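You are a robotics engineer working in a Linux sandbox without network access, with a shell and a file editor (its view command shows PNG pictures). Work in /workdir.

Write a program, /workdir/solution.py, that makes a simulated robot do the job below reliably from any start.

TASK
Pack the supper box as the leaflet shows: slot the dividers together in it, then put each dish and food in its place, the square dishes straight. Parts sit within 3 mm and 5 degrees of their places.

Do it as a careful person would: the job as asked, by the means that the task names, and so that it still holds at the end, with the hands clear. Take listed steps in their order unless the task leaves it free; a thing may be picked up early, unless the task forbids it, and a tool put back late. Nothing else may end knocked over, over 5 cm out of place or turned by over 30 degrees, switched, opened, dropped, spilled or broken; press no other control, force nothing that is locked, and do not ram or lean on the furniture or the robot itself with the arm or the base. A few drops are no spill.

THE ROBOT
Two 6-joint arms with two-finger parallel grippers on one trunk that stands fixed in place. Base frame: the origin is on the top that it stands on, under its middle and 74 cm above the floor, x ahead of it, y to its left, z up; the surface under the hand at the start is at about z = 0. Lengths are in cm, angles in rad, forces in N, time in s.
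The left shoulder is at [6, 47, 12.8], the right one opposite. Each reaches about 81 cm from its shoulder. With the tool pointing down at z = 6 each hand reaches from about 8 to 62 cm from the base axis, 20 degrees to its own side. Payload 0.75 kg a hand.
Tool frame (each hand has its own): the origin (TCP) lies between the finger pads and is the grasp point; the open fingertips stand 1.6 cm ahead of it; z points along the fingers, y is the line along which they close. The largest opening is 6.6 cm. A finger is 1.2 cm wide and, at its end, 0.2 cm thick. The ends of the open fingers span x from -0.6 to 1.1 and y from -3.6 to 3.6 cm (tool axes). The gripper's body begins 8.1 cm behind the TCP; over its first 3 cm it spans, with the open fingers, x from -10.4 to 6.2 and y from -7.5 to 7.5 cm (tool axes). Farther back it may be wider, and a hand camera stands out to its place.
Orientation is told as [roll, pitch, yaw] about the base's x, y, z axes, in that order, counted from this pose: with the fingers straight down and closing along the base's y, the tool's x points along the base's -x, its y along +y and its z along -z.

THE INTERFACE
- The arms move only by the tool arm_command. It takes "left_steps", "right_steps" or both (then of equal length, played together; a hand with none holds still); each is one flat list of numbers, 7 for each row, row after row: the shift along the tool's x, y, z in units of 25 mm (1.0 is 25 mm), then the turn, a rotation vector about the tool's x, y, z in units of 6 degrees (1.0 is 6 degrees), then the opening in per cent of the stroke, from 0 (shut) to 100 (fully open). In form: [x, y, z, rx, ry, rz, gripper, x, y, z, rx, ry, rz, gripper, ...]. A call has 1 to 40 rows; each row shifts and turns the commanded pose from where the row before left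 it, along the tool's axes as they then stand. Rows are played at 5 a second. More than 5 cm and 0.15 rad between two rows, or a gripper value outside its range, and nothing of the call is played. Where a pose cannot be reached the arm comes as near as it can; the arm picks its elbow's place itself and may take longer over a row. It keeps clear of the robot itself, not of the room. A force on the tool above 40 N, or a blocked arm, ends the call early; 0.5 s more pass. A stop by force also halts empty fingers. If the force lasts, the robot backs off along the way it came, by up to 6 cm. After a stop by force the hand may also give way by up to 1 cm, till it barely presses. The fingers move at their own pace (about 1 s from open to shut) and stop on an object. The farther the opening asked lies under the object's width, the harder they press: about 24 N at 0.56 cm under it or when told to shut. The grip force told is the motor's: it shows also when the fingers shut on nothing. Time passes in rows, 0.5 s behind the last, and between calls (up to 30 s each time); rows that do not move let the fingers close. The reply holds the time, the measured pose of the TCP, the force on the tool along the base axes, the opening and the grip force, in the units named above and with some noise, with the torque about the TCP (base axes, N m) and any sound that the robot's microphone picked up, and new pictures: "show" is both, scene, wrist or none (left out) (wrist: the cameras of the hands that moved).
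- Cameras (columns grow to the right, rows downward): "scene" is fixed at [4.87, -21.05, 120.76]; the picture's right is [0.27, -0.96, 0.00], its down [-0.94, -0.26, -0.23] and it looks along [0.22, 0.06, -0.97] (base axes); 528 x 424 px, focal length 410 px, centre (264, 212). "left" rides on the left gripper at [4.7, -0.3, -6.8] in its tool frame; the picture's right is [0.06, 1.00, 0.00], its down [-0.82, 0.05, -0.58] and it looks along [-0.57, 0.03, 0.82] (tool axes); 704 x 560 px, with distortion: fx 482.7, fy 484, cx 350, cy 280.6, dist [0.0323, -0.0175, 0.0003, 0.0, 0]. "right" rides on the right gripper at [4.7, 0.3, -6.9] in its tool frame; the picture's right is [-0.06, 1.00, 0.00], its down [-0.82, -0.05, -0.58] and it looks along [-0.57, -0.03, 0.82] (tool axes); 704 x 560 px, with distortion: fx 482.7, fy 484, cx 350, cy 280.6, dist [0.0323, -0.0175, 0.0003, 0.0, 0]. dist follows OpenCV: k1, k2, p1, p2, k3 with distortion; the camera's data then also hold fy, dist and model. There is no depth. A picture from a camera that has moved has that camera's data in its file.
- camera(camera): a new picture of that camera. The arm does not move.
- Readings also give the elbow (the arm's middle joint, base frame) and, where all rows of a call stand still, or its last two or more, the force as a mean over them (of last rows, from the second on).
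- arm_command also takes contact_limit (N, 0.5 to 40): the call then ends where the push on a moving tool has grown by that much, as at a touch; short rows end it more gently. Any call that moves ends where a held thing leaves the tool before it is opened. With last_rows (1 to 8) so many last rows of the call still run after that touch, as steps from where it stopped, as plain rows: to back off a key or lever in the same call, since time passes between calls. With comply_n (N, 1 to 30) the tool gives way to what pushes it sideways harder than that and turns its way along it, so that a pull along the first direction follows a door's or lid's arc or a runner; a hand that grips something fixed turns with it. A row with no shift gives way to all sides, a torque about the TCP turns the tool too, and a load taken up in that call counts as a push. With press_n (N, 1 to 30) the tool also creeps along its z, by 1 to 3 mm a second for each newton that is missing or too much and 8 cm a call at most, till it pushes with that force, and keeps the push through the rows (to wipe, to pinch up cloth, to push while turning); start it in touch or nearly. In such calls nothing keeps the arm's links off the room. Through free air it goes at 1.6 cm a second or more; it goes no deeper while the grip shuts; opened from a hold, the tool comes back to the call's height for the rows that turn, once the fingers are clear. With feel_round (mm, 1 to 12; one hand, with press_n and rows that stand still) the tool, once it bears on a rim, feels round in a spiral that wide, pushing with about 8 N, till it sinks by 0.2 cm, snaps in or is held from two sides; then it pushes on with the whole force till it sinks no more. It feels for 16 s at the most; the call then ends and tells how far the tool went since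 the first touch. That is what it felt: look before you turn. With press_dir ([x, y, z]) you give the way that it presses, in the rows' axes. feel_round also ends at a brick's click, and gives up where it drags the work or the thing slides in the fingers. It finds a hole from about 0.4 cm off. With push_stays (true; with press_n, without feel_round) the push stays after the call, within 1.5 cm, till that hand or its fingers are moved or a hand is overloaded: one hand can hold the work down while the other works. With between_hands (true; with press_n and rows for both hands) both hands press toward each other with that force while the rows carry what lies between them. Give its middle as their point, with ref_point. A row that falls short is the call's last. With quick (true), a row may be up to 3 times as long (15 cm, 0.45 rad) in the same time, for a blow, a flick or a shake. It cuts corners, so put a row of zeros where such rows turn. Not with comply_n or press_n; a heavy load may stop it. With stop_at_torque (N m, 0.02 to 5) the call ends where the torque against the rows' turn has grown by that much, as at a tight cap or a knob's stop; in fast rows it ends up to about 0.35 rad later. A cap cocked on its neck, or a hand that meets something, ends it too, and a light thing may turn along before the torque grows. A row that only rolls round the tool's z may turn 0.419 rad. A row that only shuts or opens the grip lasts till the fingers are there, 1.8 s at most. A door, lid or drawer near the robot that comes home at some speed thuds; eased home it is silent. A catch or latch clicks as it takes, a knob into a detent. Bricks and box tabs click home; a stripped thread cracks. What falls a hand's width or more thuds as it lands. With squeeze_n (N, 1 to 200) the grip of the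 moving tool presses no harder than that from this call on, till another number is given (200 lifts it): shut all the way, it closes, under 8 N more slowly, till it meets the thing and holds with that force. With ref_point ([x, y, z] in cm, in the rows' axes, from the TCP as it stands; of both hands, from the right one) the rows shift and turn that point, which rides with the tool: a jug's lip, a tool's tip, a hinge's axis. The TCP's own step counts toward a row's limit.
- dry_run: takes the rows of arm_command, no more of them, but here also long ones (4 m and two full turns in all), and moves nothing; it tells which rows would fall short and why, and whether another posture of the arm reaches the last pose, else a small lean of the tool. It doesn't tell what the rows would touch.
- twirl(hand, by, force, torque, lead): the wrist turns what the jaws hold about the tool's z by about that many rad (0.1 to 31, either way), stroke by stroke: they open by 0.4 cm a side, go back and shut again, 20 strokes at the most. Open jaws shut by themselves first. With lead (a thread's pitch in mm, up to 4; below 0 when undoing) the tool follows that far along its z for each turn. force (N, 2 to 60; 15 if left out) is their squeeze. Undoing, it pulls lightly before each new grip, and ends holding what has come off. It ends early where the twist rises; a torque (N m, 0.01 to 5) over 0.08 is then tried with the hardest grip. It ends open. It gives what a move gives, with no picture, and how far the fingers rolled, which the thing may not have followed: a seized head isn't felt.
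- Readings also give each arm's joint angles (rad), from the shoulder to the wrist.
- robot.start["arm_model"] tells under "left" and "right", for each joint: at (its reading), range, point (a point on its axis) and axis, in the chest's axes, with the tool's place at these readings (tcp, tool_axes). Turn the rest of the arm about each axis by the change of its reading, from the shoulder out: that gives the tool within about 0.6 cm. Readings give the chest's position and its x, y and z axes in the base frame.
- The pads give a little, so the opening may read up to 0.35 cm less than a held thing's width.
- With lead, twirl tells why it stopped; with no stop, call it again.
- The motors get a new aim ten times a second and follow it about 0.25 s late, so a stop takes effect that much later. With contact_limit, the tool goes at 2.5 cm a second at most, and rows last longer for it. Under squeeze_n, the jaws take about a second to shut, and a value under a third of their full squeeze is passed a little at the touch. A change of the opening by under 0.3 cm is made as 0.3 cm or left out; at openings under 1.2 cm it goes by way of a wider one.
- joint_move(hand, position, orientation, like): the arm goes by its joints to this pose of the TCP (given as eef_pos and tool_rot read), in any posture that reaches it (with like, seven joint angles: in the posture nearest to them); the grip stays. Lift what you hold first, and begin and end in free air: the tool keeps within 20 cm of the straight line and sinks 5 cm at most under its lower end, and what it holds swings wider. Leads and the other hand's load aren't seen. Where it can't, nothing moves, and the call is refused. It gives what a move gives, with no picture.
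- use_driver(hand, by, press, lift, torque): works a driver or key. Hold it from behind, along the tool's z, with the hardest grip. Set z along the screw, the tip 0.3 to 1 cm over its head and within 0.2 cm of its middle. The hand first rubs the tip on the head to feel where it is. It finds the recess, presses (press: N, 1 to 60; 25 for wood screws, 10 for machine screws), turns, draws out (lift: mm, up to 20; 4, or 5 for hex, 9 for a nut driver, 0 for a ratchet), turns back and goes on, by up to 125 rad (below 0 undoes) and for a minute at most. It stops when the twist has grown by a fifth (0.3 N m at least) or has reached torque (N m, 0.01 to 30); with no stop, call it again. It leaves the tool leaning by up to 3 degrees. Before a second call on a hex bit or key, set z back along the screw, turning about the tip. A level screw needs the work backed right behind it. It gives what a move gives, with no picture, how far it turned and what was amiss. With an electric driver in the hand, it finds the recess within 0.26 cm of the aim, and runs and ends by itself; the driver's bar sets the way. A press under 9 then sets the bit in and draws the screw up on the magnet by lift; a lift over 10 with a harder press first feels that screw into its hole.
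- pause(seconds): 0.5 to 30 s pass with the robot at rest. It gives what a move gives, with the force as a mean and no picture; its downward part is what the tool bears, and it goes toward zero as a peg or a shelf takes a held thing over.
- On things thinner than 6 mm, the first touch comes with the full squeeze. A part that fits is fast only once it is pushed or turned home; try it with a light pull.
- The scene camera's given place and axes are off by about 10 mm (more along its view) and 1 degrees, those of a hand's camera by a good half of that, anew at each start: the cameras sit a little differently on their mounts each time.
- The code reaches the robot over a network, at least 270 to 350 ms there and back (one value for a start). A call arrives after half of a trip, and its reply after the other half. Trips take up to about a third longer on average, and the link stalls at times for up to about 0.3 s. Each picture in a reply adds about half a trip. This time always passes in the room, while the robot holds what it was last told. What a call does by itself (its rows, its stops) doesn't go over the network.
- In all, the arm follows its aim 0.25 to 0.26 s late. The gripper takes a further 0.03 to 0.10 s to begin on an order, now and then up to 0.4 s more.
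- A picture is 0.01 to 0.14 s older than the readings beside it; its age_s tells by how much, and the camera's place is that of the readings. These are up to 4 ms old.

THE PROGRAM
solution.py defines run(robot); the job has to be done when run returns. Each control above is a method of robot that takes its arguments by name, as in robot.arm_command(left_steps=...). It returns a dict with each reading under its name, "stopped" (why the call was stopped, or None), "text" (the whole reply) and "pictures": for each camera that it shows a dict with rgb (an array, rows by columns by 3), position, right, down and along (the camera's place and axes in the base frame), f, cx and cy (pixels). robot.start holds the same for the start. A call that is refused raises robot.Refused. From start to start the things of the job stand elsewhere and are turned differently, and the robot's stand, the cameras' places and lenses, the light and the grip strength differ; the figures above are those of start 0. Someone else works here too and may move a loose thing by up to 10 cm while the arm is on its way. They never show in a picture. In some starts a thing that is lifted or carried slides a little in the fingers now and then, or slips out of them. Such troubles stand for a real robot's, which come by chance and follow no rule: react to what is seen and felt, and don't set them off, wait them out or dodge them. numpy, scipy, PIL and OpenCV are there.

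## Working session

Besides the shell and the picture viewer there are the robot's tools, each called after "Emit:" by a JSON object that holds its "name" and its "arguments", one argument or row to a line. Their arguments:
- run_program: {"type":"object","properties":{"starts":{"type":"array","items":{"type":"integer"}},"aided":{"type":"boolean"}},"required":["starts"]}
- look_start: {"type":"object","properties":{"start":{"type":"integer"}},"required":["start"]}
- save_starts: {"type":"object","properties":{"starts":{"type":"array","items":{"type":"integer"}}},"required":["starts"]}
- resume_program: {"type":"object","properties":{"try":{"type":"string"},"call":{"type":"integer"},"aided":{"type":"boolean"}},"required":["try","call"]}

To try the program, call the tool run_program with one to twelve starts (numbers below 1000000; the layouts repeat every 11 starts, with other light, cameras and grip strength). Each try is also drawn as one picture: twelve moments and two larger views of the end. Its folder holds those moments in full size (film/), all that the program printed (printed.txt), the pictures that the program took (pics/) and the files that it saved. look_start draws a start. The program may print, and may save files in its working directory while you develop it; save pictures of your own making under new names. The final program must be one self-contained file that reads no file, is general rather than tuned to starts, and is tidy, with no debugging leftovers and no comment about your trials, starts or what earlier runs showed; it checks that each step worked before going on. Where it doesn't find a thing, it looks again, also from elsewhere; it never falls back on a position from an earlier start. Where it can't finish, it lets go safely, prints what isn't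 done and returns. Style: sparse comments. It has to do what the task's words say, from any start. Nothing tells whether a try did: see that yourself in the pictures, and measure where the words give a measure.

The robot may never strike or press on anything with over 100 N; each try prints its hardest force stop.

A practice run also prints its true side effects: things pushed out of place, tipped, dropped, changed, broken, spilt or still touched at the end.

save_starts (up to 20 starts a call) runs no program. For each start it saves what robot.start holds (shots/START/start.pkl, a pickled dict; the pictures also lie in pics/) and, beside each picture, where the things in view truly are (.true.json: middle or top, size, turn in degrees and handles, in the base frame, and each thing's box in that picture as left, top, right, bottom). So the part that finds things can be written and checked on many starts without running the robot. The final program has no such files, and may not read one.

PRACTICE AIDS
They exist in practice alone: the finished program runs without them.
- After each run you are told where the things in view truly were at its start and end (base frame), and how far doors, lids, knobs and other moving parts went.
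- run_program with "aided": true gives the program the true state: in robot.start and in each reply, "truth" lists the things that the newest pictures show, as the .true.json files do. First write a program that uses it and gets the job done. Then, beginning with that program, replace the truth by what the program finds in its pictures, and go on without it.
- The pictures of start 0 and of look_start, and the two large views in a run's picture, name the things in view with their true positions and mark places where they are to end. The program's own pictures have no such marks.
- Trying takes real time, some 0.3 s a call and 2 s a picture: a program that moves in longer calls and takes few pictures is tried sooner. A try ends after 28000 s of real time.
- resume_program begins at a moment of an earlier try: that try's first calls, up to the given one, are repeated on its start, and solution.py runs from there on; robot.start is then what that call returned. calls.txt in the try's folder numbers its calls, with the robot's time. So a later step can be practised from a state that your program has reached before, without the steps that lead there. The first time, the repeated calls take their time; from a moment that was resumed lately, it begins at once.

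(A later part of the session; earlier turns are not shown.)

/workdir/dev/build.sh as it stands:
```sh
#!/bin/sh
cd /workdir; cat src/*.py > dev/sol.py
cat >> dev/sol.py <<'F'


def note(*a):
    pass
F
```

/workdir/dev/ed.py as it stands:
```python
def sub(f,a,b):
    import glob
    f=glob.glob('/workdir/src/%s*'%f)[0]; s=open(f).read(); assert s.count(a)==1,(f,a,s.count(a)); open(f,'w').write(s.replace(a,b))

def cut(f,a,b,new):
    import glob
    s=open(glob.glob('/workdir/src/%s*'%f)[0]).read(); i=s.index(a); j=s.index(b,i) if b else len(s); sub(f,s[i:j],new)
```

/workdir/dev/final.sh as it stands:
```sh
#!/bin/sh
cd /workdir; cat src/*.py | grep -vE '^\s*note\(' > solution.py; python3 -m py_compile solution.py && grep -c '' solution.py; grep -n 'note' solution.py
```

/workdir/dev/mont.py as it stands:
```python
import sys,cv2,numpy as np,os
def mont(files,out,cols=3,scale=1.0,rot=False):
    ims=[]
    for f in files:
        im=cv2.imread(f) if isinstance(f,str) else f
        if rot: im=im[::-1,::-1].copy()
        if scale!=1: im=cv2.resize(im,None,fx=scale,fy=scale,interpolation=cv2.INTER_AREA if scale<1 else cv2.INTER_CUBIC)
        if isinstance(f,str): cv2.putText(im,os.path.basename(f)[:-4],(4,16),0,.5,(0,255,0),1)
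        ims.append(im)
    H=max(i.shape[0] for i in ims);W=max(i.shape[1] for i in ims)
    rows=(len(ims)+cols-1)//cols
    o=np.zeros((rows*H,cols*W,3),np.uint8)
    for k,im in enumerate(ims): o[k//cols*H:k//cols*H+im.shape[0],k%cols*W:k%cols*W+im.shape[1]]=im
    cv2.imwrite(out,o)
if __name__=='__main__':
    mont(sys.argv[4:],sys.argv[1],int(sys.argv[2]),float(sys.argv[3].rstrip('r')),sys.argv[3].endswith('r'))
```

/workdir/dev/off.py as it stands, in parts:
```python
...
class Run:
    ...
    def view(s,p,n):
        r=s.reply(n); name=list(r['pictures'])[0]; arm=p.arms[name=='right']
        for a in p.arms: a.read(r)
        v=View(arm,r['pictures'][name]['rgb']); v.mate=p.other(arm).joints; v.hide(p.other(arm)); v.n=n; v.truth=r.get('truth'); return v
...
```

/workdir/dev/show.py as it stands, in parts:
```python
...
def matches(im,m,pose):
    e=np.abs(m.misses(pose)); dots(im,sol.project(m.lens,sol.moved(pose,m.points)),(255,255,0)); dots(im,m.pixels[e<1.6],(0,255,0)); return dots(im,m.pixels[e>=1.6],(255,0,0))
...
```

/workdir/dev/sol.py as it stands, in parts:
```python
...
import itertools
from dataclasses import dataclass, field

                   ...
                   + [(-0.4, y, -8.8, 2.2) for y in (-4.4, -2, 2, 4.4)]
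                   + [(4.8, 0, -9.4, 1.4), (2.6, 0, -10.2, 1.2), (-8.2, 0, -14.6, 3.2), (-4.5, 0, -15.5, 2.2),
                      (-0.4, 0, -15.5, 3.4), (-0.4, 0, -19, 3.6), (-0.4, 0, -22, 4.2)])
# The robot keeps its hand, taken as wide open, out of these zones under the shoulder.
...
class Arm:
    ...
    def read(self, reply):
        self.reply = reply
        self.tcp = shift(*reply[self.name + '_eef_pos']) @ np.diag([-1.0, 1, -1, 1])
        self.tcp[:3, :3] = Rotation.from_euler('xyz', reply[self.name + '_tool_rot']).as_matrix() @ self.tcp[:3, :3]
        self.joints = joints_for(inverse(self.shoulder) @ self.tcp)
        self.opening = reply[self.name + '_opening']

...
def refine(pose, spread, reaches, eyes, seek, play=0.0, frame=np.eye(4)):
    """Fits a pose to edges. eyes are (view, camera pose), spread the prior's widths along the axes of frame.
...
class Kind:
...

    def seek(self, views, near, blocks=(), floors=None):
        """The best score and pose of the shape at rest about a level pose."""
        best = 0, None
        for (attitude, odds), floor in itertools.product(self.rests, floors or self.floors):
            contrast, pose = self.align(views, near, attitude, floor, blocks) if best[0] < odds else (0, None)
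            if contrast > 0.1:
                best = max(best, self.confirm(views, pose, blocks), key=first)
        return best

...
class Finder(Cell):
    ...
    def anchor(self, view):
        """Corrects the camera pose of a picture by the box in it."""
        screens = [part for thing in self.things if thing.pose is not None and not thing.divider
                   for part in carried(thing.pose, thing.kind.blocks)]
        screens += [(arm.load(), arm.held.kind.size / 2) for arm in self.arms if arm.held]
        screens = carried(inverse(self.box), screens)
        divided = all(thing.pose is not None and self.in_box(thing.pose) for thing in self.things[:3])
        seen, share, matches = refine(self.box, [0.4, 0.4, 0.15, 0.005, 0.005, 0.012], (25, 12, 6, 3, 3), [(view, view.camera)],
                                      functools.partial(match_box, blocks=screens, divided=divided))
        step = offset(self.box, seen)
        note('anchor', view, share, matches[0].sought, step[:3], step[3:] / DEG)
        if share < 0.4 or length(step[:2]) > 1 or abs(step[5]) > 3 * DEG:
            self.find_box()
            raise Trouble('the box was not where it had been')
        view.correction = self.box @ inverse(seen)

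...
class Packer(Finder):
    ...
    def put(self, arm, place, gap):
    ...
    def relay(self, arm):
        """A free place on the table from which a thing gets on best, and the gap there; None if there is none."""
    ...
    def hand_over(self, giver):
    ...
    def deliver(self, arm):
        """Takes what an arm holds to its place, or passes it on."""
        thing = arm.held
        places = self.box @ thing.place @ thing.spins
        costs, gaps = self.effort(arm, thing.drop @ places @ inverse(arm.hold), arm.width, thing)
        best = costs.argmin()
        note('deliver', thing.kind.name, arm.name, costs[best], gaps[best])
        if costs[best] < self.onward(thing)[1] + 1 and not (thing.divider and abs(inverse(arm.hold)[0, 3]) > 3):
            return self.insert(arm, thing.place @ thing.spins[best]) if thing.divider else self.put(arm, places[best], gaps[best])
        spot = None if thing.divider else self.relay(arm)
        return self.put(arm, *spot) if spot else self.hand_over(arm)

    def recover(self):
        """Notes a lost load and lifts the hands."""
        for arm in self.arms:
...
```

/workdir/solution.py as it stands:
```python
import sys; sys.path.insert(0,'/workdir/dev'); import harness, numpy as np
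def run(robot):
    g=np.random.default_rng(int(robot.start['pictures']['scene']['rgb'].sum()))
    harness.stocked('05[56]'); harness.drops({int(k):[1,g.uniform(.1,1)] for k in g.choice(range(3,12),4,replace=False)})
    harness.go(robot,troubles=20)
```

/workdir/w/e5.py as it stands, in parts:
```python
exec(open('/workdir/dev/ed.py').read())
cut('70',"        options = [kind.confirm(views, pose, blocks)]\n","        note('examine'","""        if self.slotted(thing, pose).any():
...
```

```bash
cd /workdir; cat src/30_view*; cat dev/harness.py dev/off.py dev/full.py
```

```text
# ---------------------------------------------------------------- pictures

BRIGHTER, LESS_RED, REDDER = np.full(3, 1 / 3), np.array([-1.0, 1, 0]), np.array([0.7, 0, 0])
MAP_CELL = 0.5
MAP = np.dstack(np.meshgrid(np.arange(-3, 73, MAP_CELL), np.arange(-74, 54, MAP_CELL), [0]))


@functools.lru_cache(60)
def tint(view, colour):
    """How well each pixel fits a range of hue, saturation, value and chroma, from 0 to 1."""
    smooth = cv2.GaussianBlur(view.rgb * np.float32(view.arm.gain), (0, 0), 1.2)
    hue, saturation, value = cv2.split(cv2.cvtColor(smooth, cv2.COLOR_RGB2HSV))
    fit, channels = 1, ((hue + 60) % 360 - 60, saturation, value, saturation * value)
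    for channel, (low, high), soft in zip(channels, colour, (3, 0.08, 0.2, 0.12)):
        fit = fit * np.clip(0.5 + np.minimum(channel - low, high - channel) / soft, 0, 1)
    return fit


def project(lens, points):
    return points[..., :2] / np.maximum(points[..., 2:], 0.3) * lens.diagonal()[:2] + lens[:2, 2]


def sample(image, pixels):
    if not pixels.size:
        return np.zeros(pixels.shape[:2] + image.shape[2:])
    pixels = pixels.astype(np.float32)
    return cv2.remap(image, pixels[..., 0], pixels[..., 1], cv2.INTER_LINEAR, borderMode=cv2.BORDER_REPLICATE)


def fill(mask, pixels, value=1):
    cv2.fillConvexPoly(mask, cv2.convexHull(np.clip(np.round(pixels), -9999, 9999).astype(np.int32)), value)


def draw_fingers(mask, lens, tool, opening):
    """Marks the fingers of a gripper whose tool frame is given in the camera's frame."""
    for side, depths in itertools.product((1, -1), ((0, 5.2), (5.2, 7.2))):
        fill(mask, project(lens, moved(tool, finger_points(opening, [side], depths))))


def finger_mask(arm, opening, margin):
    mask = np.zeros(arm.size[::-1], np.uint8)
    draw_fingers(mask, arm.lens, inverse(arm.mount), opening)
    mask[[0, -1]] = mask[:, [0, -1]] = 1
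    return cv2.dilate(mask, np.ones((2 * margin + 1,) * 2, np.uint8))


def marked(mask, pixels):
    column, row = np.moveaxis(np.clip(pixels, 0, np.array(mask.shape[::-1]) - 1).astype(int), -1, 0)
    return mask[row, column] > 0


def view_weight(rays):
    """Higher for rays to a camera that is near and overhead."""
    return 40 * np.maximum(rays[..., 2], 0) / (rays ** 2).sum(-1) * np.minimum(40 / length(rays), 1)


def peak(values):
    """Where each row is highest, between its samples, and how high."""
    rows, best = np.arange(len(values)), values[:, 1:-1].argmax(1) + 1
    before, top, after = (values[rows, best + k] for k in (-1, 0, 1))
    return best + np.clip((before - after) / np.minimum(2 * (before - 2 * top + after), -1e-9), -0.5, 0.5), top


def strokes(segments, spacing):
    """Points and directions along segments (start, end, colour weights of the edge)."""
    points, tangents, weights = [], [], []
    for start, end, weight in segments:
        run = np.subtract(end, start)
        count = int(length(run) / spacing) + 1
        points.append(start + (np.arange(count)[:, None] + 0.5) / count * run)
        tangents.append(np.tile(unit(run), (count, 1)))
        weights.append(np.tile(weight, (count, 1)))
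    return np.vstack(points), np.vstack(tangents), np.vstack(weights)


@dataclass
class Matches:
    """Points of a model and the edges found for them in a picture."""
    lens: np.ndarray
    points: np.ndarray
    pixels: np.ndarray
    normals: np.ndarray
    sought: int

    def misses(self, pose):
        return ((project(self.lens, moved(pose, self.points)) - self.pixels) * self.normals).sum(1)


class View:
    """An undistorted picture of a hand camera."""

    def __init__(self, arm, rgb):
        self.arm, self.joints, self.opening, self.lens = arm, arm.joints, arm.opening, arm.lens
        self.rgb = cv2.remap(rgb, *arm.undistortion, cv2.INTER_CUBIC, borderMode=cv2.BORDER_REPLICATE)
        self.correction, self.mate = np.eye(4), None
        self.hide()

    @property
    def camera(self):
        return self.correction @ self.arm.tool(self.joints) @ self.arm.mount

    def hide(self, other=None):
        """Masks the camera's own fingers and, if the other arm is given, both arms; mate is that arm's joints."""
        self.hidden = finger_mask(self.arm, self.opening, 6)
        if other:
            back, mask = inverse(self.camera), np.zeros_like(self.hidden)
            draw_fingers(mask, self.lens, back @ other.tool(self.mate), other.opening)
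            centres, radii = (np.concatenate([theirs, own[-12:]])
                              for theirs, own in zip(other.balls(self.mate), self.arm.balls(self.joints)))
            for centre, radius in zip(moved(back, centres), radii):
                if radius and centre[2] > radius:
                    fill(mask, project(self.lens, centre + corners([1.7 * radius] * 3)))
            self.hidden |= cv2.dilate(mask, np.ones((9, 9), np.uint8))

    def cover(self, blocks):
        for pose, half in blocks:
            mask = np.zeros_like(self.hidden)
            fill(mask, self.pixels(moved(pose, corners(2 * half))))
            self.hidden |= cv2.dilate(mask, np.ones((5, 5), np.uint8))

    def pixels(self, points):
        return project(self.lens, moved(inverse(self.camera), points))

    def sees(self, points):
        return ~marked(self.hidden, self.pixels(points)) & (moved(inverse(self.camera), points)[..., 2] > 3)

    def weight(self, points):
        return view_weight(self.camera[:3, 3] - points)

    def from_above(self, image, height):
        """The image laid on a level plane, and where that plane is seen."""
        points = MAP + [0, 0, height]
        seen = self.sees(points)
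        return sample(np.float32(image), self.pixels(points)) * seen, seen

    def match(self, pose, points, tangents, reach, strength, masked=True):
        """Seeks edges across the outline of a model whose pose is given in the camera's frame.

        strength rates the places on lines that run outward across it; an edge rates over 1."""
        pixels = project(self.lens, moved(pose, points))
        along = unit(project(self.lens, moved(pose, points + 0.01 * tangents)) - pixels)
        normals = along[:, ::-1] * [1, -1]
        lines = pixels[:, None] + np.arange(-reach - 1.5, reach + 1.6, 0.5)[:, None] * normals[:, None]
        colours = np.mean([sample(self.rgb, lines + k * along[:, None]) for k in (-1.5, -0.5, 0.5, 1.5)], 0)
        rating = strength(lines, colours)
        sought = (moved(pose, points)[:, 2] > 2) & (pixels > 5).all(1) & (pixels < np.subtract(self.arm.size, 6)).all(1)
        if masked:
            rating[marked(self.hidden, lines[:, 2:-2])] = 0
            sought &= ~marked(self.hidden, pixels)
        place, top = peak(rating)
        good = sought & (top > 1)
        found = pixels + (place[:, None] / 2 - reach - 0.5) * normals
        return Matches(self.lens, points[good], found[good], normals[good], sought.sum())

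    def match_segments(self, pose, segments, spacing, reach, blocks=(), masked=True):
        """Matches straight edges (start, end, the colour weights that rise across it)."""
        outline = strokes(segments, spacing)
        points, tangents, weights = (part[~blocked(blocks, inverse(pose)[None, :3, 3], outline[0])] for part in outline)

        def strength(_, colours):
            signal = ((102 * (colours / 255) ** 2.2 if reach <= 6 else colours / 8) * weights[:, None]).sum(2)
            return signal[:, 4:] - signal[:, :-4]

        return self.match(pose, points, tangents, reach, strength, masked)


def refine(pose, spread, reaches, eyes, seek, play=0.0, frame=np.eye(4)):
    """Fits a pose to edges. eyes are (view, camera pose), spread the prior's widths along the axes of frame.

    Each camera may be off by play. Returns the pose, the share of the sought points that lie
    on an edge, and the matches."""
    spread = np.maximum(np.r_[spread, np.tile([play, play, 2 * play], len(eyes) * (play > 0))], 1e-5)
    backs, values = [inverse(camera) for _, camera in eyes], np.zeros(len(spread))
    centre = shift(*(pose - frame)[:3, 3]) @ frame
    attitude = inverse(centre) @ pose

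    def seen(v):
        trial = centre @ motion(v[:6]) @ attitude
        return [shift(*v[6 + 3 * k:9 + 3 * k]) @ back @ trial for k, back in enumerate(backs)]

    def misses(v):
        return np.concatenate([m.misses(at) for m, at in zip(matches, seen(v))])

    for reach in reaches:
        matches = [seek(view, at, reach) for (view, _), at in zip(eyes, seen(values))]
        values = robust_fit(misses, values, spread, max(reach / 4, 0.8), 4)
    share = (np.abs(misses(values)) < 1.4).sum() / max(sum(m.sought for m in matches), 20)
    return centre @ motion(values[:6]) @ attitude, share, matches


def rectangles(chart, size, rim, steps, count):
    """The level poses at which a rectangle is most filled, and its surround least, in a chart."""
    radius = int((length(np.array(size)) / 2 + rim) / MAP_CELL)
    points = np.dstack(np.meshgrid(*[np.arange(-radius, radius + 1) * MAP_CELL] * 2))
    scores = []
    for yaw in np.arange(steps) * np.pi / steps:
        beyond = (np.abs(points @ turn(Z, yaw)[:2, :2]) - np.array(size) / 2).max(2)
        inside, around = beyond < 0, (beyond > rim / 3) & (beyond < rim)
        kernel = np.float32(inside / inside.sum() - around / around.sum())
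        scores.append(cv2.filter2D(np.float32(chart), -1, kernel, borderType=cv2.BORDER_CONSTANT))
    best, poses = np.max(scores, 0), []
    for _ in range(count):
        row, column = np.unravel_index(best.argmax(), best.shape)
        poses.append(flat(*MAP[row, column, :2], np.argmax([score[row, column] for score in scores]) * np.pi / steps))
        best[(np.abs(moved(inverse(poses[-1]), MAP)[..., :2]) < np.array(size) / 2 + rim).all(2)] = -9
    return poses
"""dev wrapper: logging, overlays, checkpoints"""
import sys,os,pickle,time,traceback,glob
sys.path.insert(0,'/workdir/dev')
import sol; from sol import *
from rec import Rec,Replay,load,unpack,End
import show
from mont import mont
np.set_printoptions(precision=2,suppress=True,linewidth=250)
NAMES={BOWL:"little blue bowl",WHITE_DISH:"square white dish",GREEN_DISH:"square green dish",RADISH:"simmered radish round",SALMON:"grilled salmon piece",OMELETTE:"rolled omelette slice",RICE:"moulded rice cake",POT:"lidded soy pot",SWEET:"pink bean sweet",LONG_DIVIDER:'long divider',SHORT_DIVIDER:'short divider'}
ARM=('errors','aim','sag','band','way','jaws','hold','width','gain')
def state(p):
    return dict(arms=[{**{k:getattr(a,k) for k in ARM},'held':a.held and p.things.index(a.held)} for a in p.arms],things=[{k:v for k,v in vars(t).items() if k in('pose','sure','tries','done','balks')} for t in p.things],
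                rest={k:v for k,v in vars(p).items() if k not in('arms','things')})
def restore(p,S):
    for a,d in zip(p.arms,S['arms']):
        for k in ARM: setattr(a,k,d.get(k,np.zeros(6)))
        a.set_errors(d['errors']); a.held=None if d['held'] is None else p.things[d['held']]
    for t,d in zip(p.things,S['things']): vars(t).update(d if isinstance(d,dict) else dict(pose=d[0],sure=d[1]))
    vars(p).update(S['rest'])
def overlay(v,kind,pose):
    im=show.base(v); p=inverse(v.camera)@pose
    try:
        P,_,_=kind.outline(p,90); show.dots(im,project(v.lens,moved(p,P)),(255,255,0))
    except Exception: pass
    return im
class Log:
    def __init__(s,robot,base=0,pics=True):
        s.r=robot; s.f=open('log.txt','w'); s.base=base; s.p=None; s.t0=time.time(); s.k=0; s.pics=pics; os.makedirs('ov',exist_ok=True); os.makedirs('ck',exist_ok=True)
    def fmt(s,a):
        if isinstance(a,(View,Packer)): return ''
        if isinstance(a,Thing): return a.kind.name
        if isinstance(a,Kind): return a.name
        if isinstance(a,(float,np.floating)): return '%.2f'%a
        if isinstance(a,(list,tuple)): return ' '.join(s.fmt(b) for b in a)
        if isinstance(a,np.ndarray) and a.shape==(4,4): return '<%.2f %.2f %.2f y%.1f t%.1f>'%(*a[:3,3],heading(a)/DEG,lean(a)/DEG)
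        if isinstance(a,np.ndarray): return ' '.join(str(a).split())
        return str(a)
    def truth(s,kind,pose):
        s.d=None; T=[t for t in s.r.last.get('truth') or [] if t['name']==NAMES.get(kind)]; B=s.r.truth.get('lacquer supper box')
        if not T or not B or s.p.box is None: return ''
        tb=flat(*B['centre'][:2],B['yaw']*DEG); tb=tb@turn(Z,np.pi*(tb[:2,0]@s.p.box[:2,0]<0)); M=s.p.box@inverse(tb)
        t=min(T,key=lambda t:length(moved(M,np.array([t['centre']]))[0]-pose[:3,3])); tp=M@flat(*t['centre'][:2],t['yaw']*DEG,t['centre'][2]); per=kind.period/DEG
        s.d=level(pose)[:3,:3].T@(tp-pose)[:3,3]
        return ' TRUE d%s y%.1f t%d'%(s.fmt(level(pose)[:3,:3].T@(tp-pose)[:3,3]),((heading(tp)-heading(pose))/DEG+per/2)%per-per/2 if per else 0,t['tilt'])
    def __call__(s,tag,*a):
        n=s.base+s.r.n; line=s.fmt(a)
        kind=next((x for x in a if isinstance(x,Kind)),None); pose=next((x for x in a if isinstance(x,np.ndarray) and x.shape==(4,4)),None)
        views=[v for x in a for v in (x if isinstance(x,list) else [x]) if isinstance(v,View)]
        if kind and pose is not None:
            line+=s.truth(kind,pose)
            if views and s.pics: mont([show.text(overlay(v,kind,pose),'%d %s'%(n,tag)) for v in views],'ov/%03d_%s.jpg'%(n,tag),len(views))
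        if tag=='step': pickle.dump(state(a[0]),open('ck/%d.pkl'%n,'wb'))
        s.f.write('%d t%.0f r%.0f %s %s\n'%(n,s.r.last['time_s'],time.time()-s.t0,tag,' '.join(line.split()))); s.f.flush()
        if s.r.n>s.calls and tag=='step': raise Abort()
class Abort(BaseException): pass
def go(robot,resume=None,body=None,record=True,troubles=6,cheat=False,calls=1600):
    robot=Rec(robot) if record else robot; log=Log(robot,resume[1] if resume else 0); sol.note=log; log.calls=calls
    left=[troubles]
    def pr(*a):
        log('PRINT',*a); left[0]-='dropped' not in a[0]
        if left[0]<0: raise Abort()
    sol.print=pr
    init=Packer.__init__
    def hooked(p,r):
        log.p=p
        if resume:
            now=r.start; r.start=pickle.load(open('/workdir/runs/%s/start.pkl'%resume[0],'rb')); init(p,r)
            restore(p,pickle.load(open('/workdir/runs/%s/ck/%d.pkl'%resume,'rb')))
            for a in p.arms: a.read(now)
        else: init(p,r)
        pickle.dump(r.start,open('start.pkl','wb'))
    Packer.__init__=hooked
    if cheat:
        watch=Packer.watch
        def cheated(p,arm,*a):
            out=watch(p,arm,*a); pose=arm.tool()@arm.hold; log.truth(arm.held.kind,pose)
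            if log.d is not None and abs(log.d[0])>.25: log('CHEAT',log.d); arm.hold=arm.hold@shift(log.d[0])
            return out
        Packer.watch=cheated
    if resume: Packer.take_stock=lambda p:None
    try: body(Packer(robot)) if body else sol.run(robot)
    except Abort: log('ABORT')
    except Exception: log('CRASH',traceback.format_exc()); print('CRASH')
    finally: Packer.__init__=init
def auto(robot,cands):
    for name,n in cands:
        r=load('/workdir/runs/%s/rec.pkl'%name); base=int(open('/workdir/runs/%s/log.txt'%name).readline().split()[0]) if 'calibrated' not in open('/workdir/runs/%s/log.txt'%name).read() else 0
        if n-base<len(r) and all(np.abs(np.subtract(r[n-base][2][h+'_eef_pos'],robot.start[h+'_eef_pos'])).max()<.5 for h in('left','right')): return name,n
    raise SystemExit('no match')
def stocked(batch):
    """replaces take_stock by what an earlier batch found on the same start"""
    def take_stock(p):
        mine=p.arms[0].robot.start['pictures']['scene']['rgb'].astype(float)
        d=min(glob.glob('/workdir/runs/%s_*'%batch),key=lambda d:np.abs(pickle.load(open(d+'/start.pkl','rb'))['pictures']['scene']['rgb']-mine).mean())
        S=pickle.load(open(d+'/ck/%d.pkl'%min(int(os.path.basename(f)[:-4]) for f in glob.glob(d+'/ck/*.pkl')),'rb'))
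        for a,s in zip(p.arms,S['arms']): a.set_errors(s['errors']); a.gain=s['gain']
        for t,s in zip(p.things,S['things']): vars(t).update(s)
        vars(p).update(S['rest']); sol.note('calibrated',p.box)
    Packer.take_stock=take_stock
def dropper(robot,which,call,part,after=None):
    """dev only: lets the thing fall in the call-th long move after it was gripped"""
    follow=Arm.follow; count=[0]
    def hooked(arm,path,pace=3.5,learn=0.0):
        p=sol.note.p
        if count[0]>=0 and arm.held is p.things[which] and length((arm.tool(path[-1])-arm.tool())[:3,3])>4:
            count[0]+=1
            if count[0]>call:
                count[0]=-1; P=np.vstack([arm.joints,*path]); s=np.r_[0,np.cumsum(length(np.diff(P,axis=0)))]; t=part*s[-1]
                follow(arm,[*P[1:][s[1:]<t],np.array([np.interp(t,s,c) for c in P.T])],pace); sol.note('DROP',arm.load())
                jaws=arm.jaws; arm.set_jaws(min(arm.width+2,6.6)); arm.jaws=jaws; raise Trouble('dropped')
        follow(arm,path,pace,learn)
    Arm.follow=hooked
def drops(plan):
    """dev only: plan maps a thing's number to [long moves before the fall, part of that move]"""
    follow=Arm.follow
    def hooked(arm,path,pace=3.5,learn=0.0):
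        p=sol.note.p; k=p.things.index(arm.held) if arm.held else None
        if k in plan and length((arm.tool(path[-1])-arm.tool())[:3,3])>4:
            plan[k][0]-=1
            if plan[k][0]<0:
                P=np.vstack([arm.joints,*path]); s=np.r_[0,np.cumsum(length(np.diff(P,axis=0)))]; t=plan.pop(k)[1]*s[-1]
                follow(arm,[*P[1:][s[1:]<t],np.array([np.interp(t,s,c) for c in P.T])],pace); sol.note('DROP',p.things[k],arm.load())
                jaws=arm.jaws; arm.set_jaws(min(arm.width+2,6.6)); arm.jaws=jaws; raise Trouble('dropped')
        follow(arm,path,pace,learn)
    Arm.follow=hooked
"""offline: rebuild a Packer at a checkpoint of a run"""
import sys,os,pickle,glob,time
os.environ['OMP_NUM_THREADS']='1'
sys.path.insert(0,'/workdir/dev')
import harness,sol,show
from sol import *
from rec import load,unpack
from mont import mont
class Run:
    def __init__(s,name):
        s.dir=glob.glob('/workdir/runs/%s*'%name)[0]; s.L=load(s.dir+'/rec.pkl')
        n=int(open(s.dir+'/log.txt').readline().split()[0]); s.base=n if 'calibrated' not in open(s.dir+'/log.txt').read() else 0
        s.cks=sorted(int(os.path.basename(f)[:-4]) for f in glob.glob(s.dir+'/ck/*.pkl'))
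    def reply(s,n): return unpack(s.L[n-s.base][2])
    def packer(s,n):
        class R: start=pickle.load(open(s.dir+'/start.pkl','rb'))
        p=Packer(R); harness.restore(p,pickle.load(open(s.dir+'/ck/%d.pkl'%max([k for k in s.cks if k<=n] or s.cks[:1]),'rb')))
        for a in p.arms: a.read(s.L[n-s.base][2])
        return p
    def view(s,p,n):
        r=s.reply(n); name=list(r['pictures'])[0]; arm=p.arms[name=='right']
        for a in p.arms: a.read(r)
        v=View(arm,r['pictures'][name]['rgb']); v.mate=p.other(arm).joints; v.hide(p.other(arm)); v.n=n; v.truth=r.get('truth'); return v
    def shots(s,n,count): return [k for k in range(s.base+1,n+1) if s.L[k-s.base][2]['pictures']][-count:]
def stock_views(R):
    n=int([l for l in open(R.dir+'/log.txt') if ' calibrated ' in l][-1].split()[0]); p=R.packer(R.cks[0])
    V=[R.view(p,k) for k in R.shots(n,99)]
    T={}
    for r in R.L[:n+1]:
        for t in r[2].get('truth') or []: T[t['name']]=t
    return p,V,T
class _A: size=(704,560)
class V(View):
    camera=None
    def __init__(s,d): s.rgb,h,s.camera,s.lens,g=d; s.hidden=h.copy(); s.arm=_A(); s.arm.gain=g
KIND={k.name:k for k in harness.NAMES}
np.set_printoptions(precision=2,suppress=True,linewidth=200)
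import sys; sys.path.insert(0,'/workdir/dev'); import harness
def run(robot): harness.go(robot,troubles=14)
```

```bash
cd /workdir; cp -r src w/src_057; cat > /tmp/e.py <<'E'
exec(open('/workdir/dev/ed.py').read())
sub('20',"""                   + [(4.8, 0, -9.4, 1.4), (2.6, 0, -10.2, 1.2), (-8.2, 0, -14.6, 3.2), (-4.5, 0, -15.5, 2.2),
                      (-0.4, 0, -15.5, 3.4), (-0.4, 0, -19, 3.6), (-0.4, 0, -22, 4.2)])""",
"""                   + [(4.8, 0, -9.4, 1.4), (2.6, 0, -10.2, 1.2), (-9.8, 0, -11.9, 1.4), (-8.2, 0, -14.6, 3.2),
                      (-4.5, 0, -15.5, 2.2), (-0.4, 0, -15.5, 3.4), (-0.4, 0, -19, 3.6), (-0.4, 0, -22, 4.2)])""")
sub('50',"def seek(self, views, near, blocks=(), floors=None):","def seek(self, views, near, blocks):")
sub('50',"itertools.product(self.rests, floors or self.floors)","itertools.product(self.rests, self.floors)")
sub('10',"from dataclasses import dataclass, field","from dataclasses import dataclass")
sub('80',"""        spot = None if thing.divider else self.relay(arm)
        return self.put(arm, *spot) if spot else self.hand_over(arm)
""","""        spot = None if thing.divider else self.relay(arm)
        if not spot and not thing.divider and np.isfinite(costs[best]):
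            spot = places[best], gaps[best]
        return self.put(arm, *spot) if spot else self.hand_over(arm)
""")
E
python3 /tmp/e.py; sh dev/build.sh; sh dev/final.sh; grep -n 'field' solution.py; python3 -m pyflakes solution.py 2>&1 | head
python3 - <<'E'
import re,ast
s=open('/workdir/solution.py').read()
t=ast.parse(s)
names=set()
for n in ast.walk(t):
    if isinstance(n,(ast.FunctionDef,ast.ClassDef)): names.add(n.name)
    if isinstance(n,ast.Name) and isinstance(n.ctx,ast.Store): names.add(n.id)
    if isinstance(n,ast.Attribute) and isinstance(n.ctx,ast.Store): names.add(n.attr)
    if isinstance(n,ast.arg): names.add(n.arg)
print([n for n in names if len(re.findall(r'\b%s\b'%n,s))<2])
for f in ast.walk(t):
    if isinstance(f,ast.FunctionDef):
        st={n.id for n in ast.walk(f) if isinstance(n,ast.Name) and isinstance(n.ctx,ast.Store)}|{a.arg for a in f.args.args}
        ld={n.id for n in ast.walk(f) if isinstance(n,ast.Name) and isinstance(n.ctx,ast.Load)}
        u=st-ld-{'_','self'}
        if u: print(f.name,u)
print(max(map(len,s.split('\n'))), sum(len(l)>125 for l in s.split('\n')))
E
```

```text
1912
1334:        """Calibrates, then notes where everything seems to be."""
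python3.13: No module named pyflakes
[]
anchor {'matches'}
130 9
```

```bash
cd /workdir; cat > /tmp/e.py <<'E'
exec(open('/workdir/dev/ed.py').read())
sub('70',"""        seen, share, matches = refine(self.box, [0.4, 0.4, 0.15, 0.005, 0.005, 0.012], (25, 12, 6, 3, 3), [(view, view.camera)],
                                      functools.partial(match_box, blocks=screens, divided=divided))""",
"""        seen, share, _ = refine(self.box, [0.4, 0.4, 0.15, 0.005, 0.005, 0.012], (25, 12, 6, 3, 3), [(view, view.camera)],
                                functools.partial(match_box, blocks=screens, divided=divided))""")
sub('70',"view, share, matches[0].sought, step","view, share, step")
E
python3 /tmp/e.py; sh dev/build.sh; sh dev/final.sh; cp solution.py w/solution_058.py
```

```text
1912
1334:        """Calibrates, then notes where everything seems to be."""
```

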